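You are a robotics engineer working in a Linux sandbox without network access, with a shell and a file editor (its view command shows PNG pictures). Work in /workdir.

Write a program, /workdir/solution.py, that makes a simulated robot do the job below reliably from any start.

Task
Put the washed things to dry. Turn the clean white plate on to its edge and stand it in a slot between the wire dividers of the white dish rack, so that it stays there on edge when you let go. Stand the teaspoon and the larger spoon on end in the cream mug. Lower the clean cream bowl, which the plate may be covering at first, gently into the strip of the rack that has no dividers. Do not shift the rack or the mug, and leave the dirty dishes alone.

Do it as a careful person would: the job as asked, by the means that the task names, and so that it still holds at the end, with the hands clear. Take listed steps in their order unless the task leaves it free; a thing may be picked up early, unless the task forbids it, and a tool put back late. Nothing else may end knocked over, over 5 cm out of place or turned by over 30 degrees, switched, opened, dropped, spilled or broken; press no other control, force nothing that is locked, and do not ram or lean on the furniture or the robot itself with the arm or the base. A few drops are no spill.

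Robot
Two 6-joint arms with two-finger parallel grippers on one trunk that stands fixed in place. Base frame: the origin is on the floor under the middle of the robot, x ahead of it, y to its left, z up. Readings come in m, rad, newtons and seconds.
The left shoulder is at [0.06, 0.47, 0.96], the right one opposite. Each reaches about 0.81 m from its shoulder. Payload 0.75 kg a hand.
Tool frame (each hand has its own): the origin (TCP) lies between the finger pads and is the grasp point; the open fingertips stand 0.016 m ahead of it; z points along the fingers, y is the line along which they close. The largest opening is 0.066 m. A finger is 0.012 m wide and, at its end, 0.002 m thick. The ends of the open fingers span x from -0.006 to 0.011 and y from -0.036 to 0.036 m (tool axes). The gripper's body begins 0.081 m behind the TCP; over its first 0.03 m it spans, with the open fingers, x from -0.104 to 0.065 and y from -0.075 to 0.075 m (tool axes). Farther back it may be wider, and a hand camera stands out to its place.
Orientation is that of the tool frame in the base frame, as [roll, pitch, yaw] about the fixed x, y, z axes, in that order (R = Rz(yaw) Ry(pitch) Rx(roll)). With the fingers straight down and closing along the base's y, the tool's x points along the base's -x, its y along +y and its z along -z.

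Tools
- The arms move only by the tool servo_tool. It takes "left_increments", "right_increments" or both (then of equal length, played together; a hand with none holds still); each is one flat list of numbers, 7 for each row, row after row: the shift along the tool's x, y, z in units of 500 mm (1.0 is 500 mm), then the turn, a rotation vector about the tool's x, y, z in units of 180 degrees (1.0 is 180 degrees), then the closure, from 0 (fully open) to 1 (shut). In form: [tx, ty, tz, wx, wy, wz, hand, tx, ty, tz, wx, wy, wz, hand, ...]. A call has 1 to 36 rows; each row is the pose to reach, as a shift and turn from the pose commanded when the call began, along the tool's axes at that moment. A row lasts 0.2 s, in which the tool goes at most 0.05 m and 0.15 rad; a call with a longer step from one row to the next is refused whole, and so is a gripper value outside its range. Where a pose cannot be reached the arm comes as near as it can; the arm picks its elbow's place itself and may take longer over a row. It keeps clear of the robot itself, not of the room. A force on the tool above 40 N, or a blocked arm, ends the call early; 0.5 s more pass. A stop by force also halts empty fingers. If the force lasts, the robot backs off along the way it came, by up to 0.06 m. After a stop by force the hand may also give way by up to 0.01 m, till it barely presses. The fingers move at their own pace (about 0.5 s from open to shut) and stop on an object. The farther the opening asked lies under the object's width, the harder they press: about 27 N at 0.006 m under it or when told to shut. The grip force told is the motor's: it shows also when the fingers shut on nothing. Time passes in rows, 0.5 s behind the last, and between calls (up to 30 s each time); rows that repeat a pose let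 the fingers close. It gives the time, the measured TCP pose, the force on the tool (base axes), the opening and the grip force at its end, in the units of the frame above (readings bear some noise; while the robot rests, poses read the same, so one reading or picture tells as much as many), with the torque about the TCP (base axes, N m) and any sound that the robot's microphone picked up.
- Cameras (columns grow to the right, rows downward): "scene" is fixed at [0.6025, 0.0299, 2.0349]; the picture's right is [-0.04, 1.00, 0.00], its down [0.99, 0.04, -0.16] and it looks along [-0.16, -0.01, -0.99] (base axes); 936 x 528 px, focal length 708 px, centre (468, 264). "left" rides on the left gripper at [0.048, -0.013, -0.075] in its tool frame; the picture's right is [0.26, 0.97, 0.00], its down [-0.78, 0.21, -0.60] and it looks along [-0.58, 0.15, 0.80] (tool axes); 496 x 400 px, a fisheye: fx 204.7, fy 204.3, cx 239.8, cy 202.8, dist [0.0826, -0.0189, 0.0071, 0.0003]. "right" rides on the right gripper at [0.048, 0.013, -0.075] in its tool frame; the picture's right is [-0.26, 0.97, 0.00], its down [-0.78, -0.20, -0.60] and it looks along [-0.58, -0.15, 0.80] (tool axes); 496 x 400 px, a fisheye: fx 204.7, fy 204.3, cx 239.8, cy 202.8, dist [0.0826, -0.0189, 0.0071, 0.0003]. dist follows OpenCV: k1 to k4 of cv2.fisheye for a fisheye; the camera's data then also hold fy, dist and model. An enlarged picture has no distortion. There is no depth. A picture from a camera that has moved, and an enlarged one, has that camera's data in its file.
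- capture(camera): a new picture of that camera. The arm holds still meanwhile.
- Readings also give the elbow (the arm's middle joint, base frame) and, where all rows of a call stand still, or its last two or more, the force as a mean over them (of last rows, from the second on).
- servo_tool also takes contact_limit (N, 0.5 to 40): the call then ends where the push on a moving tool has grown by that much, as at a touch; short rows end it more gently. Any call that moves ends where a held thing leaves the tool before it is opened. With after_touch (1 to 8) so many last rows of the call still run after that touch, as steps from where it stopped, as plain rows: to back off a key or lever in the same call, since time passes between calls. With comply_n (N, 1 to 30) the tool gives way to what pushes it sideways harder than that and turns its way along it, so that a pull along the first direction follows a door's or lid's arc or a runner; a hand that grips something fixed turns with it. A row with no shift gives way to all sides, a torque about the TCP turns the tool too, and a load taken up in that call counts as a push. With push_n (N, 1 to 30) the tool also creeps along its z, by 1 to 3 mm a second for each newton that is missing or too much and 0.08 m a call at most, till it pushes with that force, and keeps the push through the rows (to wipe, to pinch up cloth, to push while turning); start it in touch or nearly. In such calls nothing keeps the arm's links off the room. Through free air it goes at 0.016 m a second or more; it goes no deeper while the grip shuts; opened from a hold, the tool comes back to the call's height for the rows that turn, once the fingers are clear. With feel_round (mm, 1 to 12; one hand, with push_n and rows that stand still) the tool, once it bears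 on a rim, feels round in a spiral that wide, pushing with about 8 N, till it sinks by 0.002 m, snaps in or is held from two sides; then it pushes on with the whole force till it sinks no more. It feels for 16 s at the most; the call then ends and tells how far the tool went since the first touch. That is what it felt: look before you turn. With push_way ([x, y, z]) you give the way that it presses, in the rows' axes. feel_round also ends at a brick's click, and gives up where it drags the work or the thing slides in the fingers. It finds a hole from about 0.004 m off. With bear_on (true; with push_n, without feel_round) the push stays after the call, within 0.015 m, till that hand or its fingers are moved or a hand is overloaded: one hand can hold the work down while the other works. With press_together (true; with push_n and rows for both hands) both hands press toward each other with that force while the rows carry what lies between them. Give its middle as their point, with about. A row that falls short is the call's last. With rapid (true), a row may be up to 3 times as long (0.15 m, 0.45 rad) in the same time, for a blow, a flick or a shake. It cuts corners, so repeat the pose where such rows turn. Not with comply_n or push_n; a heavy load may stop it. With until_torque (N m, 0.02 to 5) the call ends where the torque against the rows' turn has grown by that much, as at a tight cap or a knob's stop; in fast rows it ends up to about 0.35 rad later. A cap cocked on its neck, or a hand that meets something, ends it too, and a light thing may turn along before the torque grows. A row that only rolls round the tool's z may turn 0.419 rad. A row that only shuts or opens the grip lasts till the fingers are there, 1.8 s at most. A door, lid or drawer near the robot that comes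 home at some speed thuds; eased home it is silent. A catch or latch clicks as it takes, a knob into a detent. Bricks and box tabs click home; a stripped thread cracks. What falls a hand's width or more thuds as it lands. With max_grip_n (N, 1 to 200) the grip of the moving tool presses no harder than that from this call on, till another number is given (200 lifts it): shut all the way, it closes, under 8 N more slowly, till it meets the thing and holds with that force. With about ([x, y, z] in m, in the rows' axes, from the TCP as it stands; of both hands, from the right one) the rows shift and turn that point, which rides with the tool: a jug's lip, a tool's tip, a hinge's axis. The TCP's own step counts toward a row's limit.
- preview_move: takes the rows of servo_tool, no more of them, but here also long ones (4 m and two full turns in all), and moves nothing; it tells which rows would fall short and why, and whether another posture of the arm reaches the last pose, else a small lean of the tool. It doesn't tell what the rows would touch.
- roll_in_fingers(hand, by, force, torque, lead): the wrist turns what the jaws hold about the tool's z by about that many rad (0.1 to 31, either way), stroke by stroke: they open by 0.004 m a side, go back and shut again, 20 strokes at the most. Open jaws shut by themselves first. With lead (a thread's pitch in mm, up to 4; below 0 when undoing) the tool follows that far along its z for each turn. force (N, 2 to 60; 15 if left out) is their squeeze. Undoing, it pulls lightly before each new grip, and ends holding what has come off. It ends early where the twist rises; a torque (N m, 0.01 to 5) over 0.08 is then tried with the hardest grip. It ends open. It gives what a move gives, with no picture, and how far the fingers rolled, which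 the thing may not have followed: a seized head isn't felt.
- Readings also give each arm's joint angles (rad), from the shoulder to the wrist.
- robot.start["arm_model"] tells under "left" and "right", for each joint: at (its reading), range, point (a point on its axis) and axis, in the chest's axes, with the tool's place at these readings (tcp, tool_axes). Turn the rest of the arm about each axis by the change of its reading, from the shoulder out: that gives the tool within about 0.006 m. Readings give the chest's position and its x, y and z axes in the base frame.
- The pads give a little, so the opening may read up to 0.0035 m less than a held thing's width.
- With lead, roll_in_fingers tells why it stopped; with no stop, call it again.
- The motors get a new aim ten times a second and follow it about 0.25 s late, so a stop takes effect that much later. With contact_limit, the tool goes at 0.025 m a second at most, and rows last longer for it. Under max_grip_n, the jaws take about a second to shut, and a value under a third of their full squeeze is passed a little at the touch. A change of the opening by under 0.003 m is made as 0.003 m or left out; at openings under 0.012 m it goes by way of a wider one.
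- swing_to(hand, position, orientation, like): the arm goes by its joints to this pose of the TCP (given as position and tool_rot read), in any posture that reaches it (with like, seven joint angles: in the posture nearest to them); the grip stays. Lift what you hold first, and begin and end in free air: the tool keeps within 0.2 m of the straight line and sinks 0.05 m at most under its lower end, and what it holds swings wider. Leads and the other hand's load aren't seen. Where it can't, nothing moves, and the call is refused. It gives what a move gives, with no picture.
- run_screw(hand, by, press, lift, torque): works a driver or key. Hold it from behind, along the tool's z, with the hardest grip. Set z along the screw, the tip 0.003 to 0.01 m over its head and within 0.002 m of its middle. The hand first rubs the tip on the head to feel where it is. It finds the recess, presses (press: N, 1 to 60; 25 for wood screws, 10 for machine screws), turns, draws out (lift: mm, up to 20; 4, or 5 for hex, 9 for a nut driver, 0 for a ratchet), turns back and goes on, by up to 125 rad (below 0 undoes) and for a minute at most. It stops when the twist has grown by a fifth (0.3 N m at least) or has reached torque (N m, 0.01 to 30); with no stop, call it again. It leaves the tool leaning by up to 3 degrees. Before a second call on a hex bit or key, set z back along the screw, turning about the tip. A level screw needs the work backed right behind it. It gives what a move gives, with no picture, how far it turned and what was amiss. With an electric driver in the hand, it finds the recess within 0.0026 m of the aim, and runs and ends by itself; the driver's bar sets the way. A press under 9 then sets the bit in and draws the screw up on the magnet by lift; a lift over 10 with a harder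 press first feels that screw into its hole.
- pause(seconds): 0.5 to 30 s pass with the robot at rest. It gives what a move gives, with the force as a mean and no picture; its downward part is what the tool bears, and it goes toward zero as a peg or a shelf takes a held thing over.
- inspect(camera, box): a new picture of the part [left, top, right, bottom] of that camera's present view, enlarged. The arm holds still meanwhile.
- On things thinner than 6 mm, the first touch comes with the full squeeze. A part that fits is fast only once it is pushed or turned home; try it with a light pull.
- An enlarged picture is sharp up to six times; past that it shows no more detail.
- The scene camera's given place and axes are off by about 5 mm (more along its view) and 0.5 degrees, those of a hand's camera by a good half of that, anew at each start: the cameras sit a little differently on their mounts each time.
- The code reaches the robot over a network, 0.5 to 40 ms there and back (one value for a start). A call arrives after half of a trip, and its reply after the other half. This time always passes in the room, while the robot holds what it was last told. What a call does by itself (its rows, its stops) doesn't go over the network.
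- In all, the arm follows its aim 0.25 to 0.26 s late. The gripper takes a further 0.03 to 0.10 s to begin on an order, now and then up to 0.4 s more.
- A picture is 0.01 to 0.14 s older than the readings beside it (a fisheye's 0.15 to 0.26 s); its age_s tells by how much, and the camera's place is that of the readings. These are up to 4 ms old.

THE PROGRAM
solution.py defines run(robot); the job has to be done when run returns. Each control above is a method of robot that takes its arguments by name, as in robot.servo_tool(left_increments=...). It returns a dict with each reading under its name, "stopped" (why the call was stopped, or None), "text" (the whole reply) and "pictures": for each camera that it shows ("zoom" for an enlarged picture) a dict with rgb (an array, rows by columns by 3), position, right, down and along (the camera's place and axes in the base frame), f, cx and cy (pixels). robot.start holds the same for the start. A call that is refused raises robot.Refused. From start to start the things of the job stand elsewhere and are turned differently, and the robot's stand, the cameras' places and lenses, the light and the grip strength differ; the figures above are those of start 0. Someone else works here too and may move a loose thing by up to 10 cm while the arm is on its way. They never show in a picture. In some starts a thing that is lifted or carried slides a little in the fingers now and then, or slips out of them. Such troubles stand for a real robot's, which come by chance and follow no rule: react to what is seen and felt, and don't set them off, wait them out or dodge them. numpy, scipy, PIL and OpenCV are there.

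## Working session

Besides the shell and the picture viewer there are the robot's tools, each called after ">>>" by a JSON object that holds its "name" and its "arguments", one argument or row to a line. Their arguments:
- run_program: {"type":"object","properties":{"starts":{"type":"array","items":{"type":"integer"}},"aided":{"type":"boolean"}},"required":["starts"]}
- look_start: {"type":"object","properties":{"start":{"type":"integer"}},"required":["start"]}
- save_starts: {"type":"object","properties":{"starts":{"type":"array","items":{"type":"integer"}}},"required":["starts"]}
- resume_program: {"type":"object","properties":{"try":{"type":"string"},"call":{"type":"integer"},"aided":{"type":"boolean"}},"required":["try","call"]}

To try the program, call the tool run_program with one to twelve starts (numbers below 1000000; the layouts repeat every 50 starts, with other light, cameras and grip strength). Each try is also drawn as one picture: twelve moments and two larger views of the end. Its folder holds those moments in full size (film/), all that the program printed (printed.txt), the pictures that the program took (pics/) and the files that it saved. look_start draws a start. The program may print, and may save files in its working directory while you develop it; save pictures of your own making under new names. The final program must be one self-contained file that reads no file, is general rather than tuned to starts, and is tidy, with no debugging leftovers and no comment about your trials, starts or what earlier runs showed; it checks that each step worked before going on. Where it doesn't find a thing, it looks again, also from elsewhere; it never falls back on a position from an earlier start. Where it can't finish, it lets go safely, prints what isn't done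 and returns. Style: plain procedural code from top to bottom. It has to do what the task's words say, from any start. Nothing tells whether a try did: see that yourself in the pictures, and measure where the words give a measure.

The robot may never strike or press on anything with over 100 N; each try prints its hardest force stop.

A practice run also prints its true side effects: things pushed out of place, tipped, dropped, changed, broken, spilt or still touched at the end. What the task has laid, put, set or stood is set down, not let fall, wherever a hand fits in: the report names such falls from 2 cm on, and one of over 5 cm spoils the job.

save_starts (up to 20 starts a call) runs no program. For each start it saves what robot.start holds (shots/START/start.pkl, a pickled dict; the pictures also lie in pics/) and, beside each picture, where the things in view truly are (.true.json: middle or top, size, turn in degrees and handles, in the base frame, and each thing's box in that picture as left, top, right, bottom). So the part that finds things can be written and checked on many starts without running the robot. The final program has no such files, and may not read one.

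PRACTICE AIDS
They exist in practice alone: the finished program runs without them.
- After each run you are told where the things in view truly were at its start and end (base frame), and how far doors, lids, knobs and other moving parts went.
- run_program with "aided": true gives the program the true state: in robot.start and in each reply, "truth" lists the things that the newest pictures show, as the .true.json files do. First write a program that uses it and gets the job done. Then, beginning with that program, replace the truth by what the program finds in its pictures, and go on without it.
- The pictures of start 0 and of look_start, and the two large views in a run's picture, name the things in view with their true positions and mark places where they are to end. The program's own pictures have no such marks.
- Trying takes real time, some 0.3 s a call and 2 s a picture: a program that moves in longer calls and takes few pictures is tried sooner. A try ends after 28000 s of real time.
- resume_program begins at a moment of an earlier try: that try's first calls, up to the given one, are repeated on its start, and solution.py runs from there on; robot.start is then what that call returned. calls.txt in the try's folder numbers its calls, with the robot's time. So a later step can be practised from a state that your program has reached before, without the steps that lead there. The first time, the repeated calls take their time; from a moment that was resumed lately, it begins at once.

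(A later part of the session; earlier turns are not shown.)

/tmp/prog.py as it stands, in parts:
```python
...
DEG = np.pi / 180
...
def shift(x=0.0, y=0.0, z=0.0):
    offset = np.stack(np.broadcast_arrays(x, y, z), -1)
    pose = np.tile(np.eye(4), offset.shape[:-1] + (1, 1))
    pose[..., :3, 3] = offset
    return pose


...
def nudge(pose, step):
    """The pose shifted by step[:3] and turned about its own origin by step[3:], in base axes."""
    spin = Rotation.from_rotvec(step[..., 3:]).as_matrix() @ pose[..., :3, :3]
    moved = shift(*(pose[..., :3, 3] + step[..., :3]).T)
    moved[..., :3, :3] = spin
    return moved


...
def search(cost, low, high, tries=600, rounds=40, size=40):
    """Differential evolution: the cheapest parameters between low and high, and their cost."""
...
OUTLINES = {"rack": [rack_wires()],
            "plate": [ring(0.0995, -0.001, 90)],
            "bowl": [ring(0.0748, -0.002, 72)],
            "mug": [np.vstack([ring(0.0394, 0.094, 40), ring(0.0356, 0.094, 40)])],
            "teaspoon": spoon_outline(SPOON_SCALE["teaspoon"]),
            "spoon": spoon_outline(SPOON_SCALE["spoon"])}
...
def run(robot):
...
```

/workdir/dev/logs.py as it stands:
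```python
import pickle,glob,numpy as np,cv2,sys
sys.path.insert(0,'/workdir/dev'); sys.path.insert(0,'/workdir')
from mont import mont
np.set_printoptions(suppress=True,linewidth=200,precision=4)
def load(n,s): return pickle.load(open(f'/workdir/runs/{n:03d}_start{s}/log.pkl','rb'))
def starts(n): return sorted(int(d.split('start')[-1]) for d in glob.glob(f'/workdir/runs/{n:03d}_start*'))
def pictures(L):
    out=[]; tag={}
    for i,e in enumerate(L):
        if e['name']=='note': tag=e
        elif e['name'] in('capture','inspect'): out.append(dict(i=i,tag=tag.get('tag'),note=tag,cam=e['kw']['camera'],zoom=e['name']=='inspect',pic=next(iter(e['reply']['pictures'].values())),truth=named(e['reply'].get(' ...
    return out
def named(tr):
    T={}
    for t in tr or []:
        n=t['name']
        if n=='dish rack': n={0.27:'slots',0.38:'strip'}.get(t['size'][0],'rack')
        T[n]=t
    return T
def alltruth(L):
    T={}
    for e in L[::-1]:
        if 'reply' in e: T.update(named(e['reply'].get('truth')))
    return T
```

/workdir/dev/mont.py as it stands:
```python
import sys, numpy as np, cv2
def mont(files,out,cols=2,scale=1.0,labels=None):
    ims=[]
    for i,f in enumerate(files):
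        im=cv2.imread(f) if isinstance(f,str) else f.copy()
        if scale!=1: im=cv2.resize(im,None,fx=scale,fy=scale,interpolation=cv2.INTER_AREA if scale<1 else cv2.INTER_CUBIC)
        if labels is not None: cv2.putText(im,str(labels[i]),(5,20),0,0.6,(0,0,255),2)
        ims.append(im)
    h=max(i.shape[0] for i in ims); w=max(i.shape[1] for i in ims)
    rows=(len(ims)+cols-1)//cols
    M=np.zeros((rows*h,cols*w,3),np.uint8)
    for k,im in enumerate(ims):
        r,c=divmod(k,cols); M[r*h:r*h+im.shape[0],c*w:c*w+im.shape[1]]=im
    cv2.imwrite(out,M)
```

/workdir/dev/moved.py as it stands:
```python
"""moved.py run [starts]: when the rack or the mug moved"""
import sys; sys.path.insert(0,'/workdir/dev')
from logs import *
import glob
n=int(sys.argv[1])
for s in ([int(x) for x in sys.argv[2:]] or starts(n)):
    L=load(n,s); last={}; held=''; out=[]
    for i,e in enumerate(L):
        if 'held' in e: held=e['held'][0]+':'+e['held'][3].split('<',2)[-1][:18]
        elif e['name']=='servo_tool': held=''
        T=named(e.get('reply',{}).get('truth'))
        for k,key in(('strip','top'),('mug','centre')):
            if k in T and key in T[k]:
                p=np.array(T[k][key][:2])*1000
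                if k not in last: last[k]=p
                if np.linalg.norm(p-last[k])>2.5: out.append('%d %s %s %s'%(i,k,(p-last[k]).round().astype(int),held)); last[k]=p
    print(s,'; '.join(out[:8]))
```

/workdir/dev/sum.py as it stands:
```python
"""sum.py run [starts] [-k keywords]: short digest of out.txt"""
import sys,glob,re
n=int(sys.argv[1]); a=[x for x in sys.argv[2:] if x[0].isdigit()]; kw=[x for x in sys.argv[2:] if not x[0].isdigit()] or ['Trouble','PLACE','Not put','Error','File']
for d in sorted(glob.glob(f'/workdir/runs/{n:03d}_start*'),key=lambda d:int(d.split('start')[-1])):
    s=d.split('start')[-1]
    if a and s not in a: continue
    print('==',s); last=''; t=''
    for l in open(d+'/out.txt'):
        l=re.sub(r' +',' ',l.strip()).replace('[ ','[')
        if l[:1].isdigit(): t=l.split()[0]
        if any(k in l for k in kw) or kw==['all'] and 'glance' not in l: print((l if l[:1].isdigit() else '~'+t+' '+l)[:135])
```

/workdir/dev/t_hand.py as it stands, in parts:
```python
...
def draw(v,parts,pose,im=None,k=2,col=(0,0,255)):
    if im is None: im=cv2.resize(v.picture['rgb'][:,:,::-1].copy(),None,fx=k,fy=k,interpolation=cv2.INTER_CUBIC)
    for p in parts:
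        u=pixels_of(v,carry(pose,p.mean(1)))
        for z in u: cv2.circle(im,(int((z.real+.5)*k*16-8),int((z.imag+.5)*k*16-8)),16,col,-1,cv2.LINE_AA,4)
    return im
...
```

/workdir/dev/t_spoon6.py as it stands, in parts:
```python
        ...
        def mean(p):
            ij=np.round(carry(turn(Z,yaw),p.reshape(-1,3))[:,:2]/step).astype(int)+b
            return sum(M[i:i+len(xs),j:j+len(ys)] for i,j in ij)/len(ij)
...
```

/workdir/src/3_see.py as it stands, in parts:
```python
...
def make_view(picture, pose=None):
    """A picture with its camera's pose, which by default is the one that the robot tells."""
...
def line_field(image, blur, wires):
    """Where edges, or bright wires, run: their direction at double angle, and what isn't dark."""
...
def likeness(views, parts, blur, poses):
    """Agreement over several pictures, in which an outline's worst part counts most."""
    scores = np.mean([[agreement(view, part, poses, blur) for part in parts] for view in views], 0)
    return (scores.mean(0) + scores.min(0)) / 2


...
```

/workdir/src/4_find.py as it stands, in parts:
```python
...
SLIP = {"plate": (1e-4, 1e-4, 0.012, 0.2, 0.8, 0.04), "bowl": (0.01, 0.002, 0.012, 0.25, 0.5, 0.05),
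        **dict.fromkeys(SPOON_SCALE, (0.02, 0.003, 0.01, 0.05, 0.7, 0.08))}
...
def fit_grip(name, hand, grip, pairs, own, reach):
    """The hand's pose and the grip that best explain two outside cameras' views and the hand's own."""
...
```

```bash
cd /workdir && python3 dev/sum.py 23 Trouble PLACE "Not put" Error " grip" | cut -c1-110
```

```text
== 5
76 grip plate 0.47 [-0. -0. -8.] [-1. -1. -0.] hand [2. -2. 1.] err [-1 0 0]
129 IN PLACE plate 0.34 err [2 7 -2] true [0.446, 0.167, 1.021] 81
210 grip teaspoon 0.29 [11. -1. -0.] [-1. -27. 1.] hand [1. -2. -0.] err [-8 -11 7]
230 grip teaspoon 0.36 [2. -1. 8.] [-1. -28. -3.] hand [2. -2. 1.] err [-16 -11 13]
~232 Trouble: there is no room to put the teaspoon in
~238 Trouble: there is no room to put the teaspoon in
~242 Trouble: there is no room to put the teaspoon in
~242 Trouble: the right arm stopped in row 1 (right hand): the force on the tool passed its limit at 49 N (the
~272 Trouble: there is no room to put the teaspoon in
~276 Trouble: there is no room to put the teaspoon in
~280 Trouble: there is no room to put the teaspoon in
393 grip teaspoon 0.25 [-13. -2. 5.] [1. 8. -4.] hand [5. 4. 4.] err [0 1 -9]
448 IN PLACE teaspoon 0.45 err [-3 -40 -19] true [0.482, -0.231, 0.971] 98
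~458 Trouble: the spoon has been moved
~487 Trouble: the spoon has been moved
564 grip spoon 0.26 [1. -2. 3.] [1. -13. 2.] hand [9. 2. -13.] err [8 -2 -3]
619 IN PLACE spoon 0.57 err [-3 -3 -5] true [0.504, -0.235, 0.989] 91
686 grip bowl 0.50 [9. -0. -5.] [-6. -1. 1.] hand [-1. -1. -4.] err [-1 2 -5]
750 IN PLACE bowl 0.53 err [-1 4 -1] true [0.322, -0.074, 0.958] 0
== 6
~36 Trouble: the plate is not where it was
~62 Trouble: the plate is not where it was
~88 Trouble: the plate is not where it was
158 grip plate 0.42 [-0. -0. -4.] [-0. -1. 2.] hand [2. -1. -2.] err [1 -2 -1]
211 IN PLACE plate 0.33 err [1 3 0] true [0.411, -0.032, 1.022] 90
291 grip teaspoon 0.36 [-8. -1. 4.] [1. -1. 0.] hand [3. -3. -5.] err [4 -3 -11]
345 IN PLACE teaspoon 0.46 err [2 -1 -2] true [0.529, -0.353, 0.971] 68
414 grip spoon 0.36 [-6. -2. 4.] [-2. -1. 0.] hand [4. -3. -4.] err [6 -4 -10]
471 IN PLACE spoon 0.50 err [1 -10 -3] true [0.517, -0.348, 0.984] 57
536 grip bowl 0.41 [2. -2. -1.] [-6. 2. -2.] hand [3. -1. -1.] err [2 -2 -1]
603 IN PLACE bowl 0.46 err [-1 3 4] true [0.518, 0.129, 0.958] 0
== 12
78 grip plate 0.51 [0. -0. -2.] [-0. 0. -0.] hand [1. -0. 1.] err [-2 -1 0]
133 IN PLACE plate 0.36 err [1 10 0] true [0.504, 0.097, 1.02] 81
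209 grip teaspoon 0.25 [-6. -0. 3.] [-2. -1. 1.] hand [-1. 3. 2.] err [0 2 -3]
266 IN PLACE teaspoon 0.48 err [-6 -3 -3] true [0.525, -0.361, 0.971] 68
333 grip spoon 0.33 [-1. 1. 0.] [2. 1. 1.] hand [-3. 5. 2.] err [0 1 -5]
389 IN PLACE spoon 0.51 err [3 -6 6] true [0.505, -0.358, 0.983] 56
453 grip bowl 0.57 [2. 0. 2.] [5. -1. -1.] hand [1. 0. -1.] err [-2 0 -3]
520 IN PLACE bowl 0.52 err [0 4 -3] true [0.388, -0.048, 0.968] 20
== 13
85 grip plate 0.43 [-0. -0. -4.] [-1. -1. 1.] hand [1. 1. -1.] err [-1 2 -1]
140 IN PLACE plate 0.39 err [2 5 -1] true [0.505, 0.096, 1.02] 81
~188 Trouble: the fingers did not get the teaspoon
268 grip teaspoon 0.33 [-2. -0. 4.] [-1. 3. -0.] hand [-2. 0. -1.] err [2 2 -9]
322 IN PLACE teaspoon 0.58 err [1 -6 -3] true [0.557, -0.368, 0.969] 64
392 grip spoon 0.35 [-6. -0. 5.] [1. -3. 1.] hand [-3. -3. 1.] err [3 -6 -12]
451 IN PLACE spoon 0.54 err [-5 -8 -2] true [0.536, -0.358, 0.985] 57
~478 Trouble: the bowl has been moved
546 grip bowl 0.61 [6. 2. -1.] [2. -1. -2.] hand [0. -0. -1.] err [0 -1 -3]
609 IN PLACE bowl 0.51 err [0 1 1] true [0.373, -0.044, 0.958] 0
== 64
~56 Trouble: the left arm found no clear route
79 grip plate 0.34 [0. -0. 4.] [1. -2. 2.] hand [-2. 1. -0.] err [-3 5 -10]
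132 IN PLACE plate 0.34 err [-1 8 -1] true [0.459, 0.195, 1.02] 81
287 grip teaspoon 0.32 [-13. -1. 8.] [-2. -2. 0.] hand [-3. -0. -2.] err [2 3 -9]
340 IN PLACE teaspoon 0.55 err [-17 -41 5] true [0.505, -0.258, 0.971] 68
405 grip spoon 0.33 [-6. -0. 5.] [3. 1. -2.] hand [5. 1. -0.] err [6 -4 -16]
461 IN PLACE spoon 0.62 err [-1 -3 -5] true [0.523, -0.295, 0.983] 55
528 grip bowl 0.56 [-3. -2. 6.] [1. 2. 1.] hand [-1. -4. -4.] err [-1 -3 -3]
589 IN PLACE bowl 0.56 err [2 3 2] true [0.324, -0.032, 0.958] 0
== 111
~37 Trouble: the plate is not where it was
~62 Trouble: the plate is not where it was
~87 Trouble: the plate is not where it was
~112 Trouble: the plate is not where it was
180 grip plate 0.37 [-0. -0. 5.] [1. 2. 1.] hand [-1. 2. -5.] err [1 5 -13]
222 IN PLACE plate 0.44 err [-1 1 -1] true [0.503, 0.085, 1.015] 84
300 grip teaspoon 0.33 [-3. 0. 1.] [-1. -1. 0.] hand [2. -1. -4.] err [3 -4 -7]
355 IN PLACE teaspoon 0.51 err [-14 -45 -3] true [0.512, -0.319, 0.972] 69
420 grip spoon 0.21 [2. 0. 1.] [1. -7. 1.] hand [2. -3. -7.] err [3 -3 -10]
475 IN PLACE spoon 0.63 err [-4 -3 -7] true [0.529, -0.37, 0.993] 67
541 grip bowl 0.61 [5. -2. -2.] [-1. -1. -2.] hand [0. -5. -2.] err [1 -1 0]
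596 IN PLACE bowl 0.46 err [-1 1 3] true [0.377, -0.026, 0.947] 3
```

```bash
cd /workdir
cat > dev/t_grip.py <<'E'
"""t_grip.py run start k : draws the k-th grip fit (green: before, red: fitted)"""
import sys; sys.path.insert(0,'/workdir/dev')
from t_hand import *
OFF={'plate':shift(z=-.01),'bowl':shift(z=-.034),'spoon':shift(z=.009),'teaspoon':shift(z=.007)}
def cases(runs,names=None):
  for r in runs:
    for s in starts(r):
        try: L=load(r,s)
        except Exception: continue
        fix=L[-1].get('fix'); k=0
        for i,e in enumerate(L):
            if e.get('tag')=='fit_grip':
                k+=1
                if names and e['thing'] not in names: continue
                yield dict(e,r=r,s=s,k=k-1,i=i,fix=fix)
def build_views(c):
    pairs=[]
    for p in c['pairs']:
        old,new=[make_view(*v) for v in p]; old.image=new.image=new.image-old.image+128; pairs.append((old,new))
    return pairs,make_view(*c['own'])
def err(c,P): return ((c['fix']@P@OFF[c['thing']])[:3,3]-c['true']['centre'])*1000
if __name__=='__main__':
    ims=[];lab=[]
    for arg in sys.argv[2:]:
        s,k=map(int,arg.split(':')); c=next(c for c in cases([int(sys.argv[1])]) if c['s']==s and c['k']==k); pairs,own=build_views(c); n=c['thing']
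        h,g,v=fit_grip(n,c['hand_pose'],c['grip'],pairs,own,c['reach']); print(arg,n,'%.2f'%v,err(c,c['hand_pose']@c['grip']).round(),err(c,h@g).round(),c['reach'],c['true'].get('tilt'))
        for w,P in((pairs[0][1],h@g),(pairs[1][1],h@g),(own,c['hand_pose']@g)):
            kk=480/max(w.image.shape[:2]); im=cv2.resize((np.clip(w.image,0,255).astype(np.uint8) if '-diff' in lab else w.picture['rgb'])[:,:,::-1].copy(),None,fx=kk,fy=kk,interpolation=cv2.INTER_CUBIC)
            draw(w,OUTLINES[n],c['hand_pose']@c['grip'],im,kk,(0,255,0)); ims.append(draw(w,OUTLINES[n],P,im,kk))
    mont(ims,'/workdir/view/a.png',3,1)
E
python3 dev/t_grip.py 23 5:1 5:4 111:0
```

```text
5:1 teaspoon 0.30 [-1. -1. -5.] [ -8. -11.   8.] 0.005 74
5:4 spoon 0.27 [-12.  -5.  13.] [ 9. -2. -3.] 0.015 96
111:0 plate 0.37 [ 1.  3. -2.] [ -0.   6. -12.] 0.005 100
```

View /workdir/view/a.png

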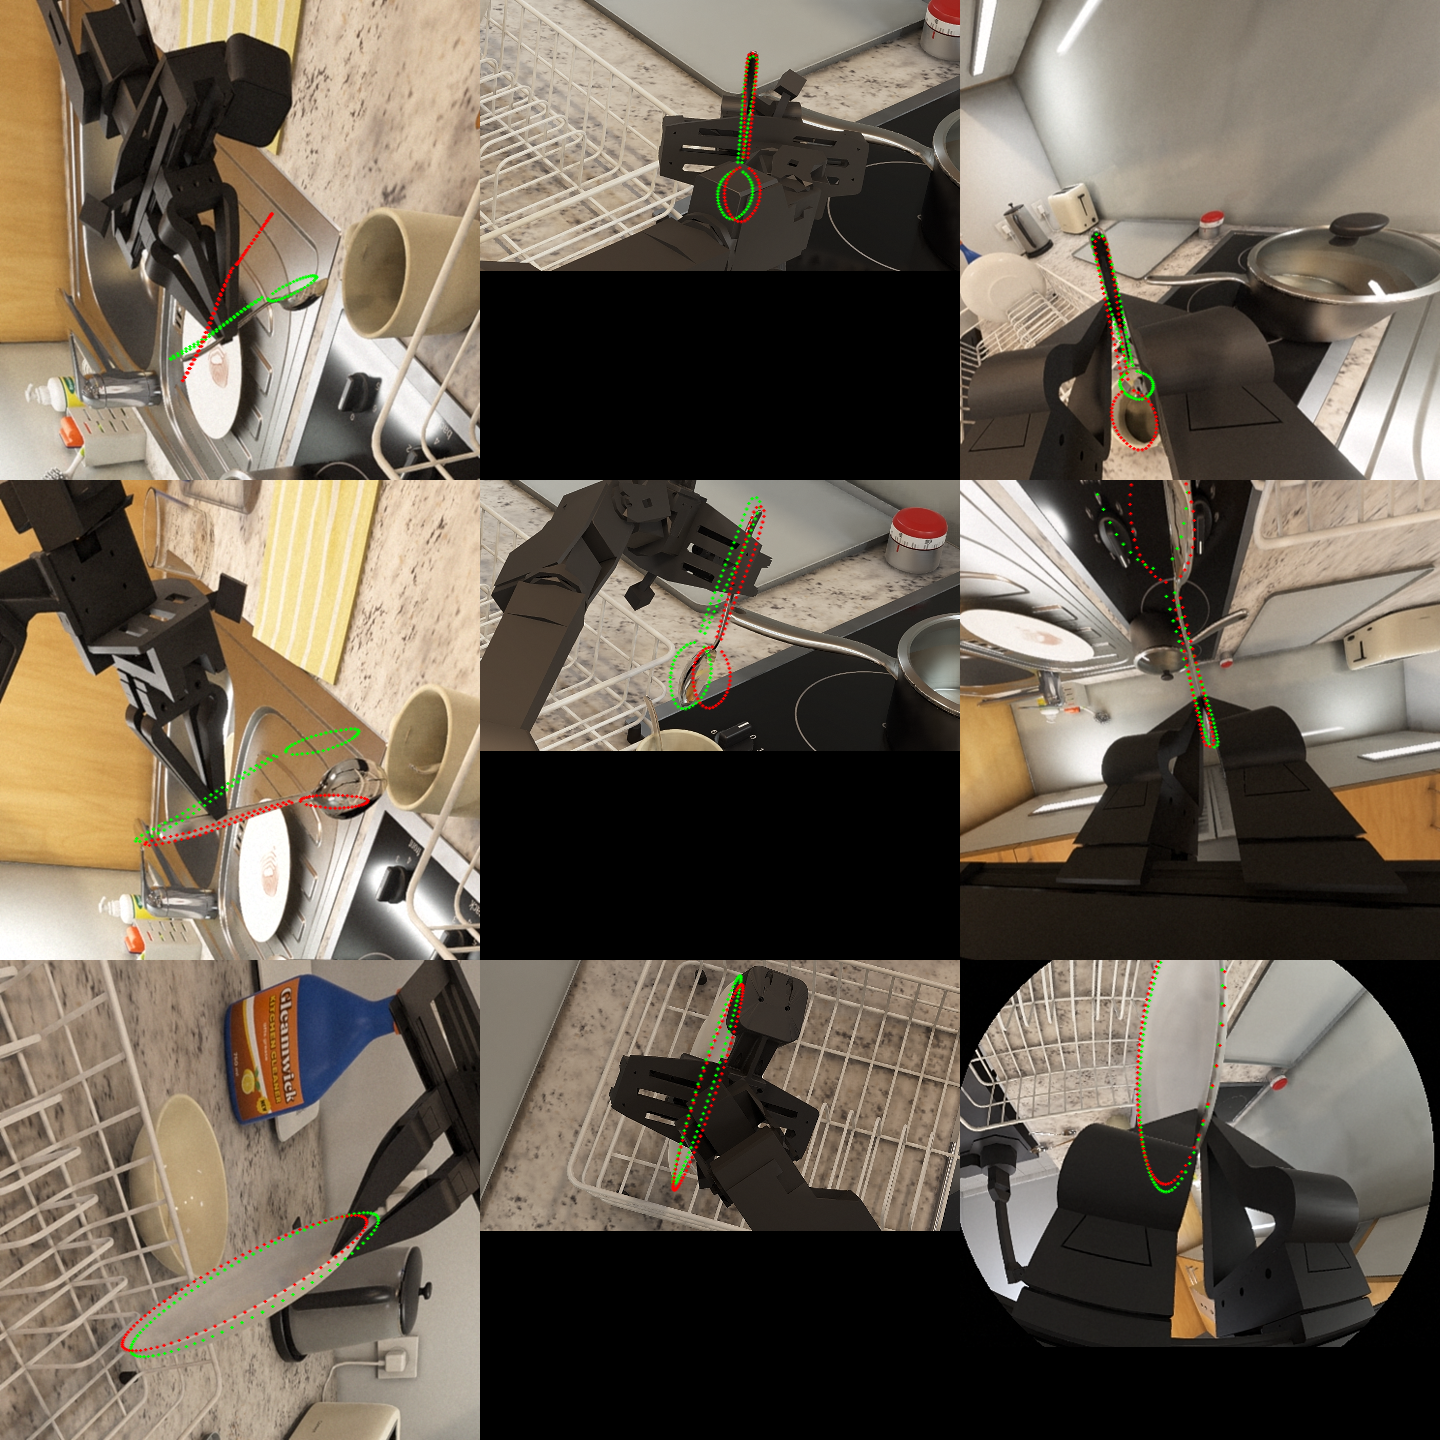

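```bash
cd /workdir && cat > /tmp/d.py <<'E'
import sys; sys.path.insert(0,'/workdir/dev')
from t_grip import *
ims=[]
for s,k in((5,1),(12,1),(111,2)):
    c=next(c for c in cases([23]) if c['s']==s and c['k']==k); pairs,own=build_views(c)
    w=pairs[0][1]; f=line_field(w.image,1.5,False)
    ims+= [np.clip((w.image-128)*3+128,0,255).astype(np.uint8)[:,:,::-1].copy(), cv2.cvtColor(np.uint8(255*np.hypot(f[...,0],f[...,1])),cv2.COLOR_GRAY2BGR)]
    w=pairs[1][1]; ims.append(cv2.resize(np.clip((w.image-128)*3+128,0,255).astype(np.uint8)[:,:,::-1],None,fx=.6,fy=.6))
    print(pairs[0][1].image.shape,pairs[1][1].image.shape,own.image.shape)
mont(ims,'/workdir/view/a.png',3,.85)
E
python3 /tmp/d.py
```

```text
(496, 496, 3) (528, 936, 3) (496, 496, 3)
(496, 496, 3) (528, 936, 3) (496, 496, 3)
(496, 496, 3) (528, 936, 3) (496, 496, 3)
```

View /workdir/view/a.png

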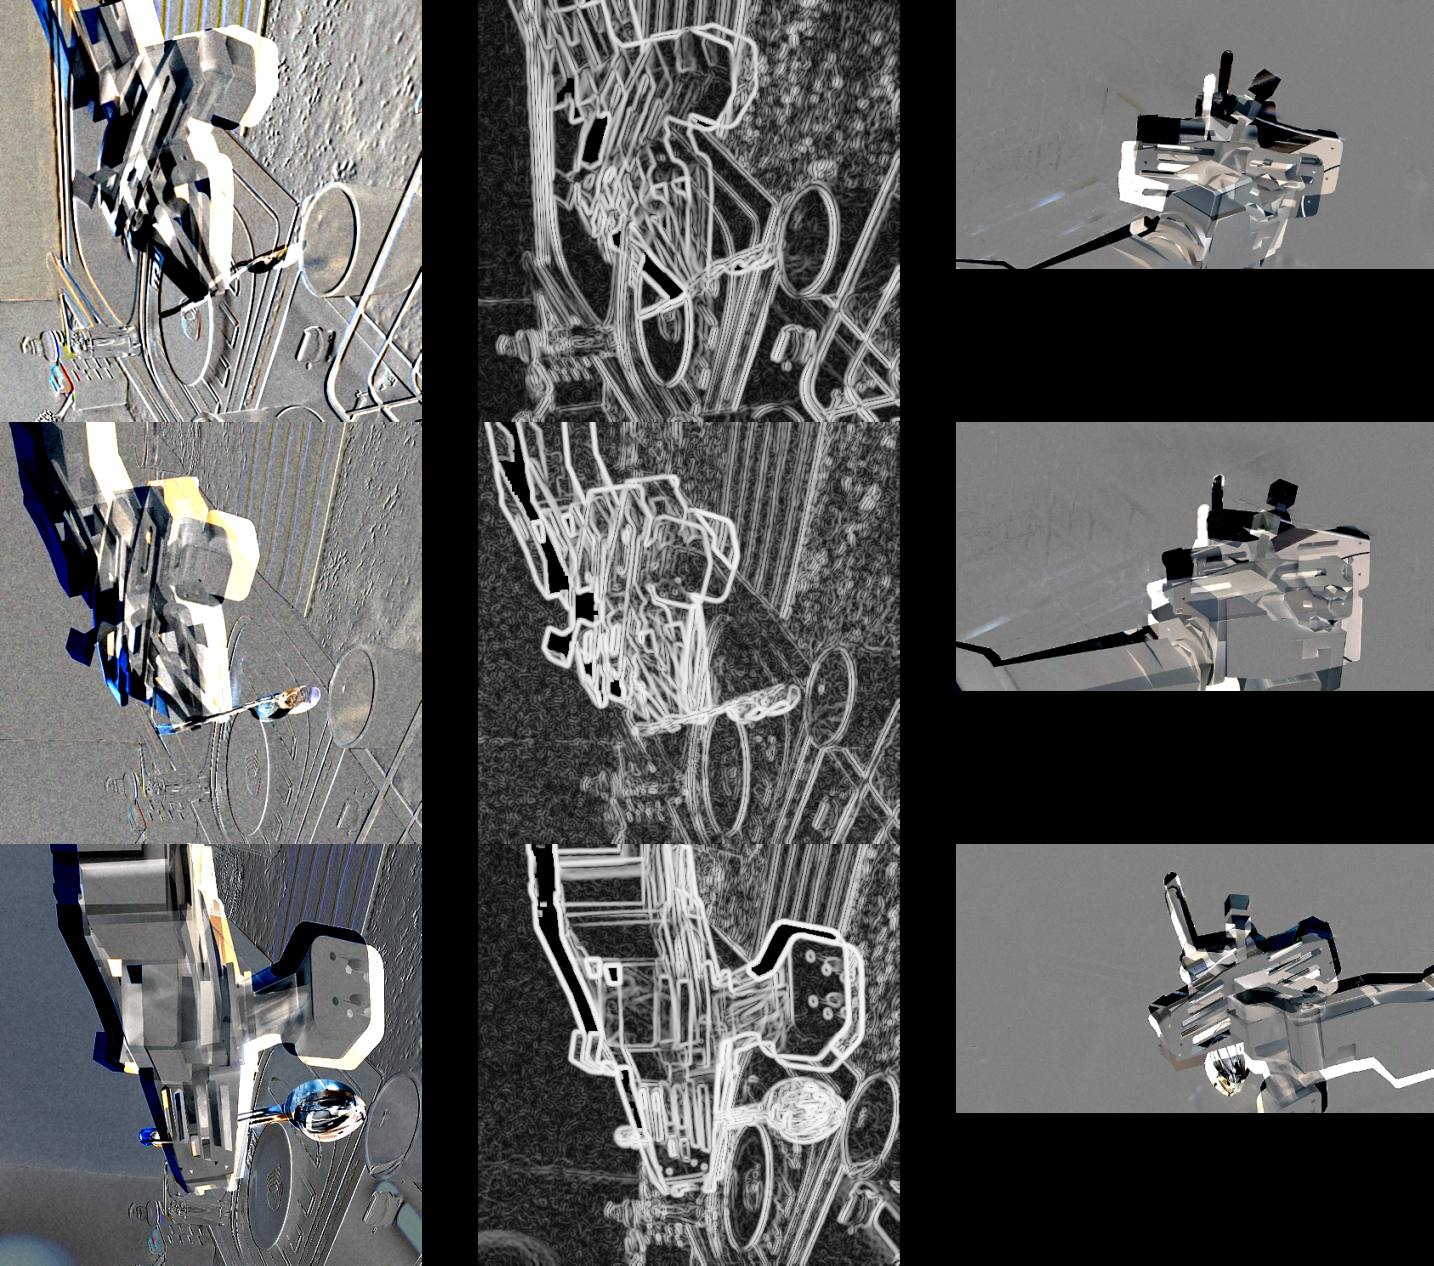

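```bash
cd /workdir && cat > dev/t_grip2.py <<'E'
import sys; sys.path.insert(0,'/workdir/dev')
from t_grip import *
def fg(a,b,k):
    K=np.ones((k,k)); return a-np.clip(a,cv2.erode(b,K),cv2.dilate(b,K))+128
def field(image,blur,floor):
    smooth=cv2.GaussianBlur(image,(0,0),blur); lines=-((cv2.Sobel(smooth,-1,1,0)+1j*cv2.Sobel(smooth,-1,0,1))**2).sum(-1); lines/=np.sqrt(abs(lines))+1e-6
    lines/=abs(lines)+floor; return np.dstack([lines.real,lines.imag,np.ones(lines.shape)]).astype(np.float32)
def variant(c,k,floor,wts,reach,pen,blur):
    n=c['thing']; pairs=[]; hand,grip=c['hand_pose'],c['grip']; own=make_view(*c['own']); O=OUTLINES[n]
    for p in c['pairs']:
        a,b=[make_view(*v) for v in p]; a.image,b.image=fg(a.image,b.image,k),fg(b.image,a.image,k); pairs.append((a,b))
        for v in(a,b): v.fields[blur,False]=field(v.image,blur,floor)
    spread=np.r_[[reach or c['reach']]*3,SLIP[n]]
    def cost(st):
        held=hand@nudge(np.eye(4),st[3:].T)@grip; seen=shift(*st[:3])@held
        s=wts[0]*likeness(pairs[0],O,blur,seen)+wts[1]*likeness(pairs[1],O,blur,seen)+wts[2]*likeness([own],O,1.5,held)
        return -s/sum(wts)+.03*((st.T/spread)**2).mean(-1)+pen*abs(st[7])
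    st,v=search(cost,-spread,spread,12000,150); P=shift(*st[:3])@hand@nudge(np.eye(4),st[3:])@grip
    return '%.2f tw%4.0f %s'%(-v,st[7]/DEG,'%3.0f%4.0f%4.0f'%tuple(err(c,P)))
def one(c): return '%d:%3d:%d %s '%(c['r'],c['s'],c['k'],c['thing'][:3])+'%3.0f%4.0f%4.0f | '%tuple(err(c,c['hand_pose']@c['grip']))+' | '.join(variant(c,*v) for v in V)
V=eval(sys.argv[3])
if __name__=='__main__':
    from multiprocessing import Pool
    print('\n'.join(Pool(2).map(one,list(cases(eval(sys.argv[1]),sys.argv[2].split(','))))))
E
OMP_NUM_THREADS=1 timeout 570 python3 dev/t_grip2.py "[23]" spoon,teaspoon "[(5,30,(1,1,1),.012,0,1.5),(5,30,(2,1,1),.012,.05,1.5),(3,60,(2,1,0),.012,.05,1.5)]"
```

```text
23:  5:1 tea  -1  -1  -5 | 0.25 tw -30  -9  -7   6 | 0.19 tw -31  -6  -8   6 | 0.17 tw  -1   3  -1  -6
23:  5:2 tea -19 -10   6 | 0.32 tw -24 -15 -10   3 | 0.28 tw -24 -14  -8   4 | 0.24 tw -13 -44 -28 -16
23:  5:3 tea  -4  -6  -1 | 0.16 tw  38  -1  11  28 | 0.22 tw   9  -0   0 -12 | 0.22 tw   9  -1   1 -13
23:  5:4 spo -12  -5  13 | 0.24 tw -13   7   2  -5 | 0.23 tw -13   8  -2  -7 | 0.18 tw -15  11   9  15
23:  6:1 tea   1  -1   3 | 0.28 tw -24   5  -4   0 | 0.30 tw   1   3  -4 -11 | 0.27 tw   1   3  -2 -10
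23:  6:2 spo   2  -2   1 | 0.28 tw   1   6  -3 -10 | 0.30 tw   2   5  -3  -8 | 0.29 tw   2   5  -4 -10
23: 12:1 tea   1  -2   2 | 0.19 tw -30 -14  -2   5 | 0.23 tw   2  -0   3  -8 | 0.19 tw   1  -2   9  -2
23: 12:2 spo   1  -4  -5 | 0.28 tw   0  -0   1  -4 | 0.30 tw   0  -0   1  -4 | 0.26 tw   1  -0   3  -2
23: 13:1 tea   2  -3  -5 | 0.25 tw  -4  11   1   9 | 0.27 tw   3   2   3  -8 | 0.27 tw   3   2   2  -9
23: 13:2 spo   6  -2  -6 | 0.29 tw  -3   3  -5 -11 | 0.32 tw  -3   3  -5 -12 | 0.27 tw  -3   3  -6 -12
23: 64:1 tea   6   1   8 | 0.26 tw   7   2  -5  -5 | 0.26 tw  -2   1   8  -4 | 0.22 tw   6   2  -5  -8
23: 64:2 spo   0  -4  -8 | 0.28 tw  -0   8  -5 -12 | 0.27 tw  -0   8  -5 -12 | 0.22 tw   1   6  -2 -11
23:111:1 tea  -0  -1  -0 | 0.24 tw  -5  -2   3   1 | 0.24 tw   2   3 -10 -21 | 0.22 tw   3   0  -4 -16
23:111:2 spo   2  -2  -5 | 0.17 tw  -6   1  -0  -8 | 0.15 tw   1   1  -4 -14 | 0.11 tw  -3   2  -2 -10
```

```bash
cd /workdir && python3 dev/sum.py 23 6 111 "sight plate" "recognise plate" choose | grep -v "^[2-9][0-9][0-9]" | cut -c1-100; python3 dev/sum.py 23 6 "glance l pick" | head -5; python3 dev/show.py 23 6,111 "pick<" ; python3 - <<'E'
import sys; sys.path.insert(0,'/workdir/dev')
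from logs import *
for s in (6,111): print([(p['i'],p['tag'].split('<')[0]) for p in pictures(load(23,s)) if p['i']<150 and 'pick' in p['tag'][:12]])
E
```

```text
== 6
31 recognise plate 3 best 0.79 other 0.30 [0.509 0.391 0.982] tilt 0 err [2 1 0]
31 choose 0.006 [0.45 0.34 0.17 0. 0. 4.36 0.78 0.21 0. 0.11]
36 sight plate 0.37 False [0. 0. 0.] 0deg err [2 1 0]
57 recognise plate 3 best 0.78 other 0.39 [0.507 0.392 0.983] tilt 0 err [0 2 1]
57 choose 0.006 [0.46 0.34 0.17 0. 0. 4.28 0.77 0.21 0. 0.95]
62 sight plate 0.40 False [0. 0. 0.] 0deg err [0 2 1]
83 recognise plate 3 best 0.79 other 0.36 [0.509 0.391 0.981] tilt 0 err [2 1 -1]
83 choose 0.007 [0.45 0.34 0.17 0. 0. 3.78 0.78 0.21 0. 0.74]
88 sight plate 0.39 False [0. 0. 0.] 0deg err [2 1 -1]
109 recognise plate 3 best 0.79 other 0.39 [0.505 0.393 0.982] tilt 0 err [-3 2 0]
109 choose 0.007 [0.45 0.34 0.17 0. 0. 3.84 0.78 0.21 0. 0.87]
114 sight plate 0.45 True [12. 8. 2.] 0deg err [10 10 2]
114 choose 0.005 [0.48 0.34 0.17 0. 0. 4.42 0.75 0.21 0. 0.71]
117 sight plate 0.50 True [-6. -7. 2.] 0deg err [3 3 4]
121 sight plate 0.58 True [0. -5. 2.] 0deg err [4 -1 6]
139 choose 0.005 [4.41 0.75 0.21 0. 0.35]
== 111
31 recognise plate 3 best 0.75 other 0.26 [0.459 0.323 0.982] tilt 0 err [4 -2 0]
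31 choose 0.008 [-0.08 0.34 -0.17 0. 0. 1.32 1.99 0.16 0. -0.96]
37 sight plate 0.26 False [0. 0. 0.] 0deg err [4 -2 0]
56 recognise plate 3 best 0.74 other 0.26 [0.456 0.324 0.982] tilt 0 err [0 -1 0]
56 choose 0.007 [-0.01 0.34 -0.17 0. 0. -0.43 1.91 0.21 0. -0.81]
62 sight plate 0.22 False [0. 0. 0.] 0deg err [0 -1 0]
81 recognise plate 3 best 0.75 other 0.26 [0.456 0.324 0.982] tilt 0 err [0 -1 0]
81 choose 0.016 [0.12 0.34 -0. 0. 0. 8.49 1.69 0. 0. -0.43]
87 sight plate 0.22 False [0. 0. 0.] 0deg err [0 -1 0]
106 recognise plate 3 best 0.75 other 0.25 [0.457 0.322 0.982] tilt 0 err [1 -3 0]
106 choose 0.007 [0. 0.34 -0.17 0. 0. -0.47 1.91 0.21 0. -0.98]
112 sight plate 0.22 False [0. 0. 0.] 0deg err [1 -3 0]
131 recognise plate 3 best 0.80 other 0.26 [0.456 0.324 0.984] tilt 0 err [0 0 2]
131 choose 0.008 [0.02 0.34 -0.17 0. 0. 1.43 1.89 0.17 0. -0.96]
137 sight plate 0.83 True [6. 3. 2.] 0deg err [6 3 4]
141 sight plate 0.80 True [4. -1. 0.] 0deg err [10 2 4]
160 choose 0.007 [-0.42 1.89 0.21 0. -0.64]
== 6
36 glance l pick 0.02
62 glance l pick 0.02
88 glance l pick 0.03
114 glance l pick 0.03Traceback (most recent call last):
  File "<stdin>", line 3, in <module>
TypeError: 'NoneType' object is not subscriptable
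```

View /workdir/view/a.png

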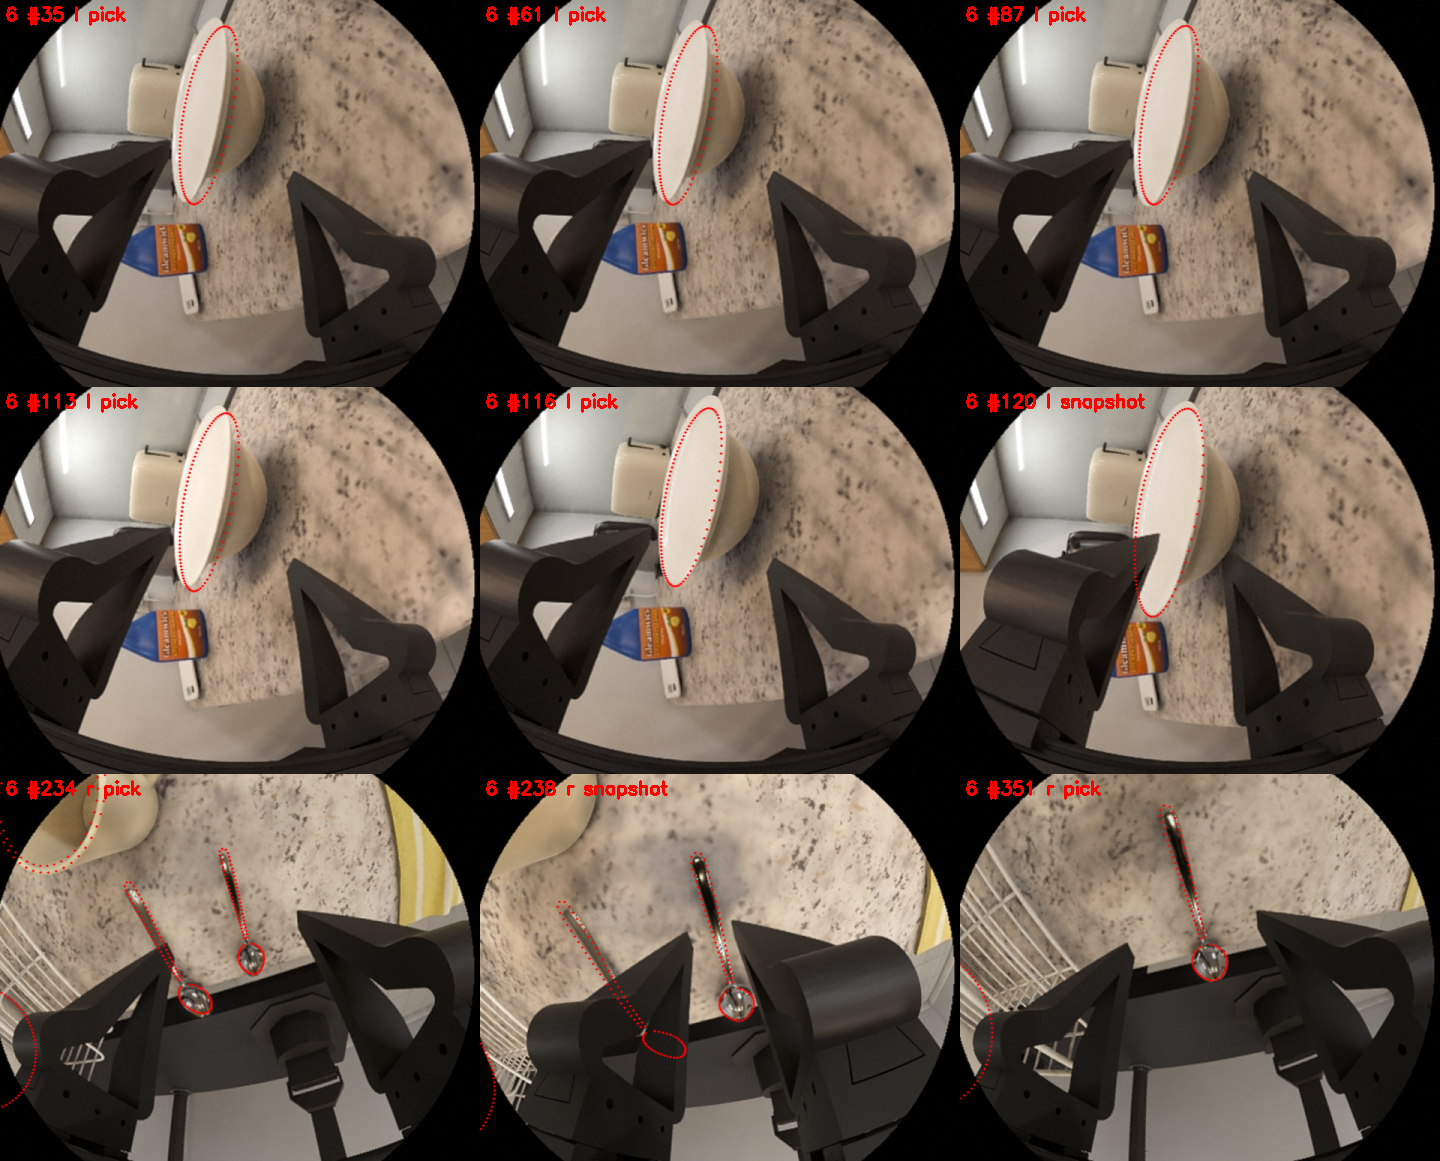

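```bash
cd /workdir && python3 dev/insert.py 23 bowl "[12]" | awk 'NR%2==0' | tail -22 | cut -c1-100; python3 dev/sum.py 23 12 all | tail -12 | cut -c1-110; cat dev/insert.py
```

```text
12 455 true [-64   6 174] 12 47.0 bel [-67   7 171] 12 89 F [ 11 -21   6]
12 457 true [-64   8 168] 13 47.0 bel [-66   8 165] 12 90 F [ 12 -20   6]
12 459 true [-65   7 162] 12 47.0 bel [-68   8 160] 12 89 F [ 0  2 -8]
12 461 true [-65   8 158] 13 47.0 bel [-67   8 155] 12 -90 F [  6 -10   2]
12 463 true [-65   6 155] 12 47.0 bel [-68   7 152] 12 89 F [ 4 -8  3]
12 465 true [-65   6 149] 12 47.0 bel [-68   7 146] 12 88 F [ 4 -9  5]
12 467 true [-65   7 148] 12 47.0 bel [-67   7 146] 12 89 F [ 0 -1  2]
12 469 true [-64   7 141] 12 47.0 bel [-66   8 138] 12 -89 F [ 1 -3  5]
12 471 true [-65   7 130] 12 47.0 bel [-68   7 128] 12 -89 F [ 3 -6  5]
12 473 true [-64   7 125] 12 47.0 bel [-67   7 122] 12 89 F [ 2 -2  2]
12 475 true [-65   6 118] 12 47.0 bel [-68   6 116] 12 89 F [ 1 -3  4]
12 477 true [-64   7 111] 12 47.0 bel [-68   7 108] 12 90 F [ 2 -2  3]
12 479 true [-65   6 104] 12 47.0 bel [-68   7 101] 12 -90 F [ 1 -2  4]
12 481 true [-71   7  94] 9 47.0 bel [-74   8  91] 9 -89 F [ 0  0 -1]
12 483 true [-75   7  84] 4 47.0 bel [-77   8  82] 4 87 F [-11  17  -8]
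12 485 true [-73   4  86] 3 47.0 bel [-77   5  82] 2 78 F [ 0 -5  8]
12 487 true [-70   6  77] 11 52.0 bel [-81   8  72] 0 -89 F [-9 13 -5]
12 489 true [-63   4  71] 17 55.0 bel [-80   6  66] 0 87 F [-6  3  4]
12 491 true [-62   3  68] 20 56.0 bel [-80   4  61] 0 37 F [-2 -6  9]
12 493 true [-62   4  68] 21 55.0 bel [-79   7  58] 0 39 F [ 0 -8 10]
12 495 true [-62   4  68] 22 55.0 bel [-78   8  55] 0 88 F [-6  4  9]
12 497 true [-62   5  68] 22 55.0 bel [-78   8  54] 0 -79 F [-3  4  4]
389 IN PLACE spoon 0.51 err [3 -6 6] true [0.505, -0.358, 0.983] 56
408 recognise bowl 3 best 0.70 other 0.29 [0.526 0.324 0.969] tilt 0 err [-3 -3 1]
408 choose 0.008 [-0.18 0.23 -0.38 0. -0.19 4.04 -1.44 0. 0. 0. ]
412 sight bowl 0.54 True [-3. -1. -1.] 0deg err [-6 -4 0]
416 sight bowl 0.32 True [-3. -0. -2.] 0deg err [-9 -4 -2]
425 short pick [-1. -1. -1.] w 0.0357
436 choose 0.007 [3.91 -1.44 0. 0. 0. ]
453 grip bowl 0.57 [2. 0. 2.] [5. -1. -1.] hand [1. 0. -1.] err [-2 0 -3]
498 short put [-1. -0. 3.] w 0.0045
520 IN PLACE bowl 0.52 err [0 4 -3] true [0.388, -0.048, 0.968] 20
~520 All four things are put to dry.
~520 cpu 72 calls 524
"""insert.py run name [starts]: true and believed pose of the held thing in the rack's frame during put"""
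import sys; sys.path.insert(0,'/workdir/dev')
from show import *
NM={'plate':'side plate','bowl':'cereal bowl'}; n=sys.argv[2]
for s in (starts(int(sys.argv[1])) if len(sys.argv)<4 else eval(sys.argv[3])):
    L=load(int(sys.argv[1]),s); rack=None; tr=None
    for i,e in enumerate(L):
        if 'things' in e: rack=e['things']['rack']
        T=named(e.get('reply',{}).get('truth'))
        if 'strip' in T: tr=shift(*T['strip']['top'][:2],.9)@turn(Z,(T['strip']['yaw']+90)*DEG)@shift(.083); ry=T['strip']['yaw']
        if 'held' in e and e['held'][0]==n and ('<put<' in '<'+e['held'][3]+'<' or 'settle' in e['held'][3]):
            t=T.get(NM[n])
            if not t: continue
            P=np.linalg.inv(rack)@e['held'][1]@e['held'][2]@shift(z={'plate':-.01,'bowl':-.034}[n]); c=carry(np.linalg.inv(tr),np.array([t['centre']]))[0]
            print(s,i,'true',(c*1000).round().astype(int),t['tilt'],(t['yaw']-ry)%180-90,'bel',(P[:3,3]*1000).round().astype(int),'%.0f %.0f'%(np.degrees(np.arccos(P[2,2])),np.degrees(np.arctan2(P[1,2],P[0,2]))%180-90),'F',np.round(e['reply']['left_wrist_force']).astype(int))
```

```bash
cd /workdir && cat > dev/t_bowl2.py <<'E'
import subprocess,sys,re,numpy as np
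for r in sys.argv[1:]:
    rows={}
    for l in subprocess.run(['python3','dev/insert.py',r,'bowl'],capture_output=True,text=True).stdout.splitlines():
        v=[float(x) for x in re.findall(r'-?\d+\.?\d*',l)]; rows.setdefault(int(v[0]),[]).append(v)
    for s,R in rows.items():
        R=np.array(R); out=[]
        for z in(105,92,83,72,62):
            k=np.argmax(R[:,9]<=z); out.append('%4.0f/%4.0f t%2.0f'%(R[k,2],R[k,7],R[k,5]))
        print(r,'%3d b%4.0f'%(s,R[-1,3]),' | '.join(out),'| end %4.0f z%3.0f t%2.0f'%tuple(R[-1,[2,4,5]]))
E
python3 dev/t_bowl2.py 20 22 23; python3 dev/moved.py 23 | cut -c1-150 | head -20
```

```text
20   0 b -26  -69/ -68 t13 |  -75/ -74 t 9 |  -77/ -76 t 4 |  -78/ -78 t 0 |  -77/ -78 t 1 | end  -77 z 59 t 2
20   2 b-119  -69/ -71 t13 |  -71/ -73 t10 |  -76/ -78 t 7 |  -77/ -79 t 1 |  -76/ -78 t 1 | end  -77 z 59 t 1
20  51 b-121  -66/ -69 t15 |  -70/ -73 t13 |  -73/ -77 t 7 |  -76/ -79 t 3 |  -75/ -79 t 3 | end  -77 z 58 t 1
20  59 b -23  -67/ -67 t14 |  -73/ -74 t10 |  -77/ -77 t 5 |  -78/ -78 t 2 |  -77/ -78 t 2 | end  -77 z 59 t 1
20  72 b-119  -66/ -67 t13 |  -73/ -74 t 9 |  -77/ -78 t 5 |  -75/ -77 t 2 |  -77/ -79 t 2 | end  -77 z 59 t 2
22   3 b -21  -74/ -69 t 7 |  -79/ -74 t 4 |  -80/ -76 t 3 |  -81/ -77 t 6 |  -80/ -77 t 6 | end  -79 z 63 t 6
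22   5 b-118  -68/ -68 t13 |  -75/ -75 t 8 |  -76/ -75 t 6 |  -79/ -79 t 2 |  -78/ -78 t 2 | end  -78 z 59 t 1
22   6 b-124  -71/ -68 t13 |  -75/ -72 t11 |  -78/ -77 t 5 |  -78/ -79 t 2 |  -79/ -80 t 5 | end  -79 z 61 t 5
22   7 b-119  -68/ -69 t17 |  -72/ -73 t13 |  -75/ -77 t10 |  -76/ -79 t 6 |  -75/ -79 t 6 | end  -75 z 60 t 3
22   8 b -21  -71/ -68 t12 |  -75/ -73 t 9 |  -77/ -74 t 6 |  -79/ -77 t 1 |  -78/ -78 t 2 | end  -78 z 64 t 2
22  10 b -23  -71/ -69 t12 |  -75/ -73 t 9 |  -78/ -77 t 5 |  -79/ -78 t 3 |  -78/ -78 t 3 | end  -78 z 58 t 0
22  25 b-118  -63/ -68 t11 |  -70/ -74 t 8 |  -73/ -77 t 5 |  -76/ -78 t 3 |  -76/ -79 t 3 | end  -77 z 67 t 3
22 111 b  37  143/ 145 t13 |  143/ 145 t13 |  143/ 145 t13 |  143/ 145 t13 |  143/ 145 t13 | end  -65 z151 t15
23   5 b-124  -68/ -69 t14 |  -73/ -74 t11 |  -76/ -77 t 8 |  -78/ -79 t 3 |  -78/ -79 t 3 | end  -78 z 58 t 1
23   6 b-121  -66/ -68 t15 |  -72/ -74 t11 |  -74/ -76 t 8 |  -77/ -79 t 4 |  -78/ -80 t 4 | end  -77 z 60 t 3
23  12 b   5  -64/ -68 t12 |  -71/ -74 t 9 |  -75/ -77 t 4 |  -70/ -81 t11 |  -62/ -80 t19 | end  -62 z 68 t22
23  13 b   7  -67/ -68 t13 |  -72/ -73 t10 |  -76/ -77 t 5 |  -78/ -78 t 1 |  -78/ -78 t 1 | end  -77 z 58 t 0
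23  64 b-118  -68/ -69 t13 |  -74/ -75 t 9 |  -76/ -77 t 5 |  -78/ -79 t 2 |  -78/ -79 t 2 | end  -78 z 58 t 0
23 111 b  39  -66/ -68 t12 |  -70/ -72 t11 |  -75/ -76 t 7 |  -78/ -79 t 3 |  -75/ -76 t 4 | end  -75 z 51 t 4
5 
6 
12 
13 
64 
111 
```

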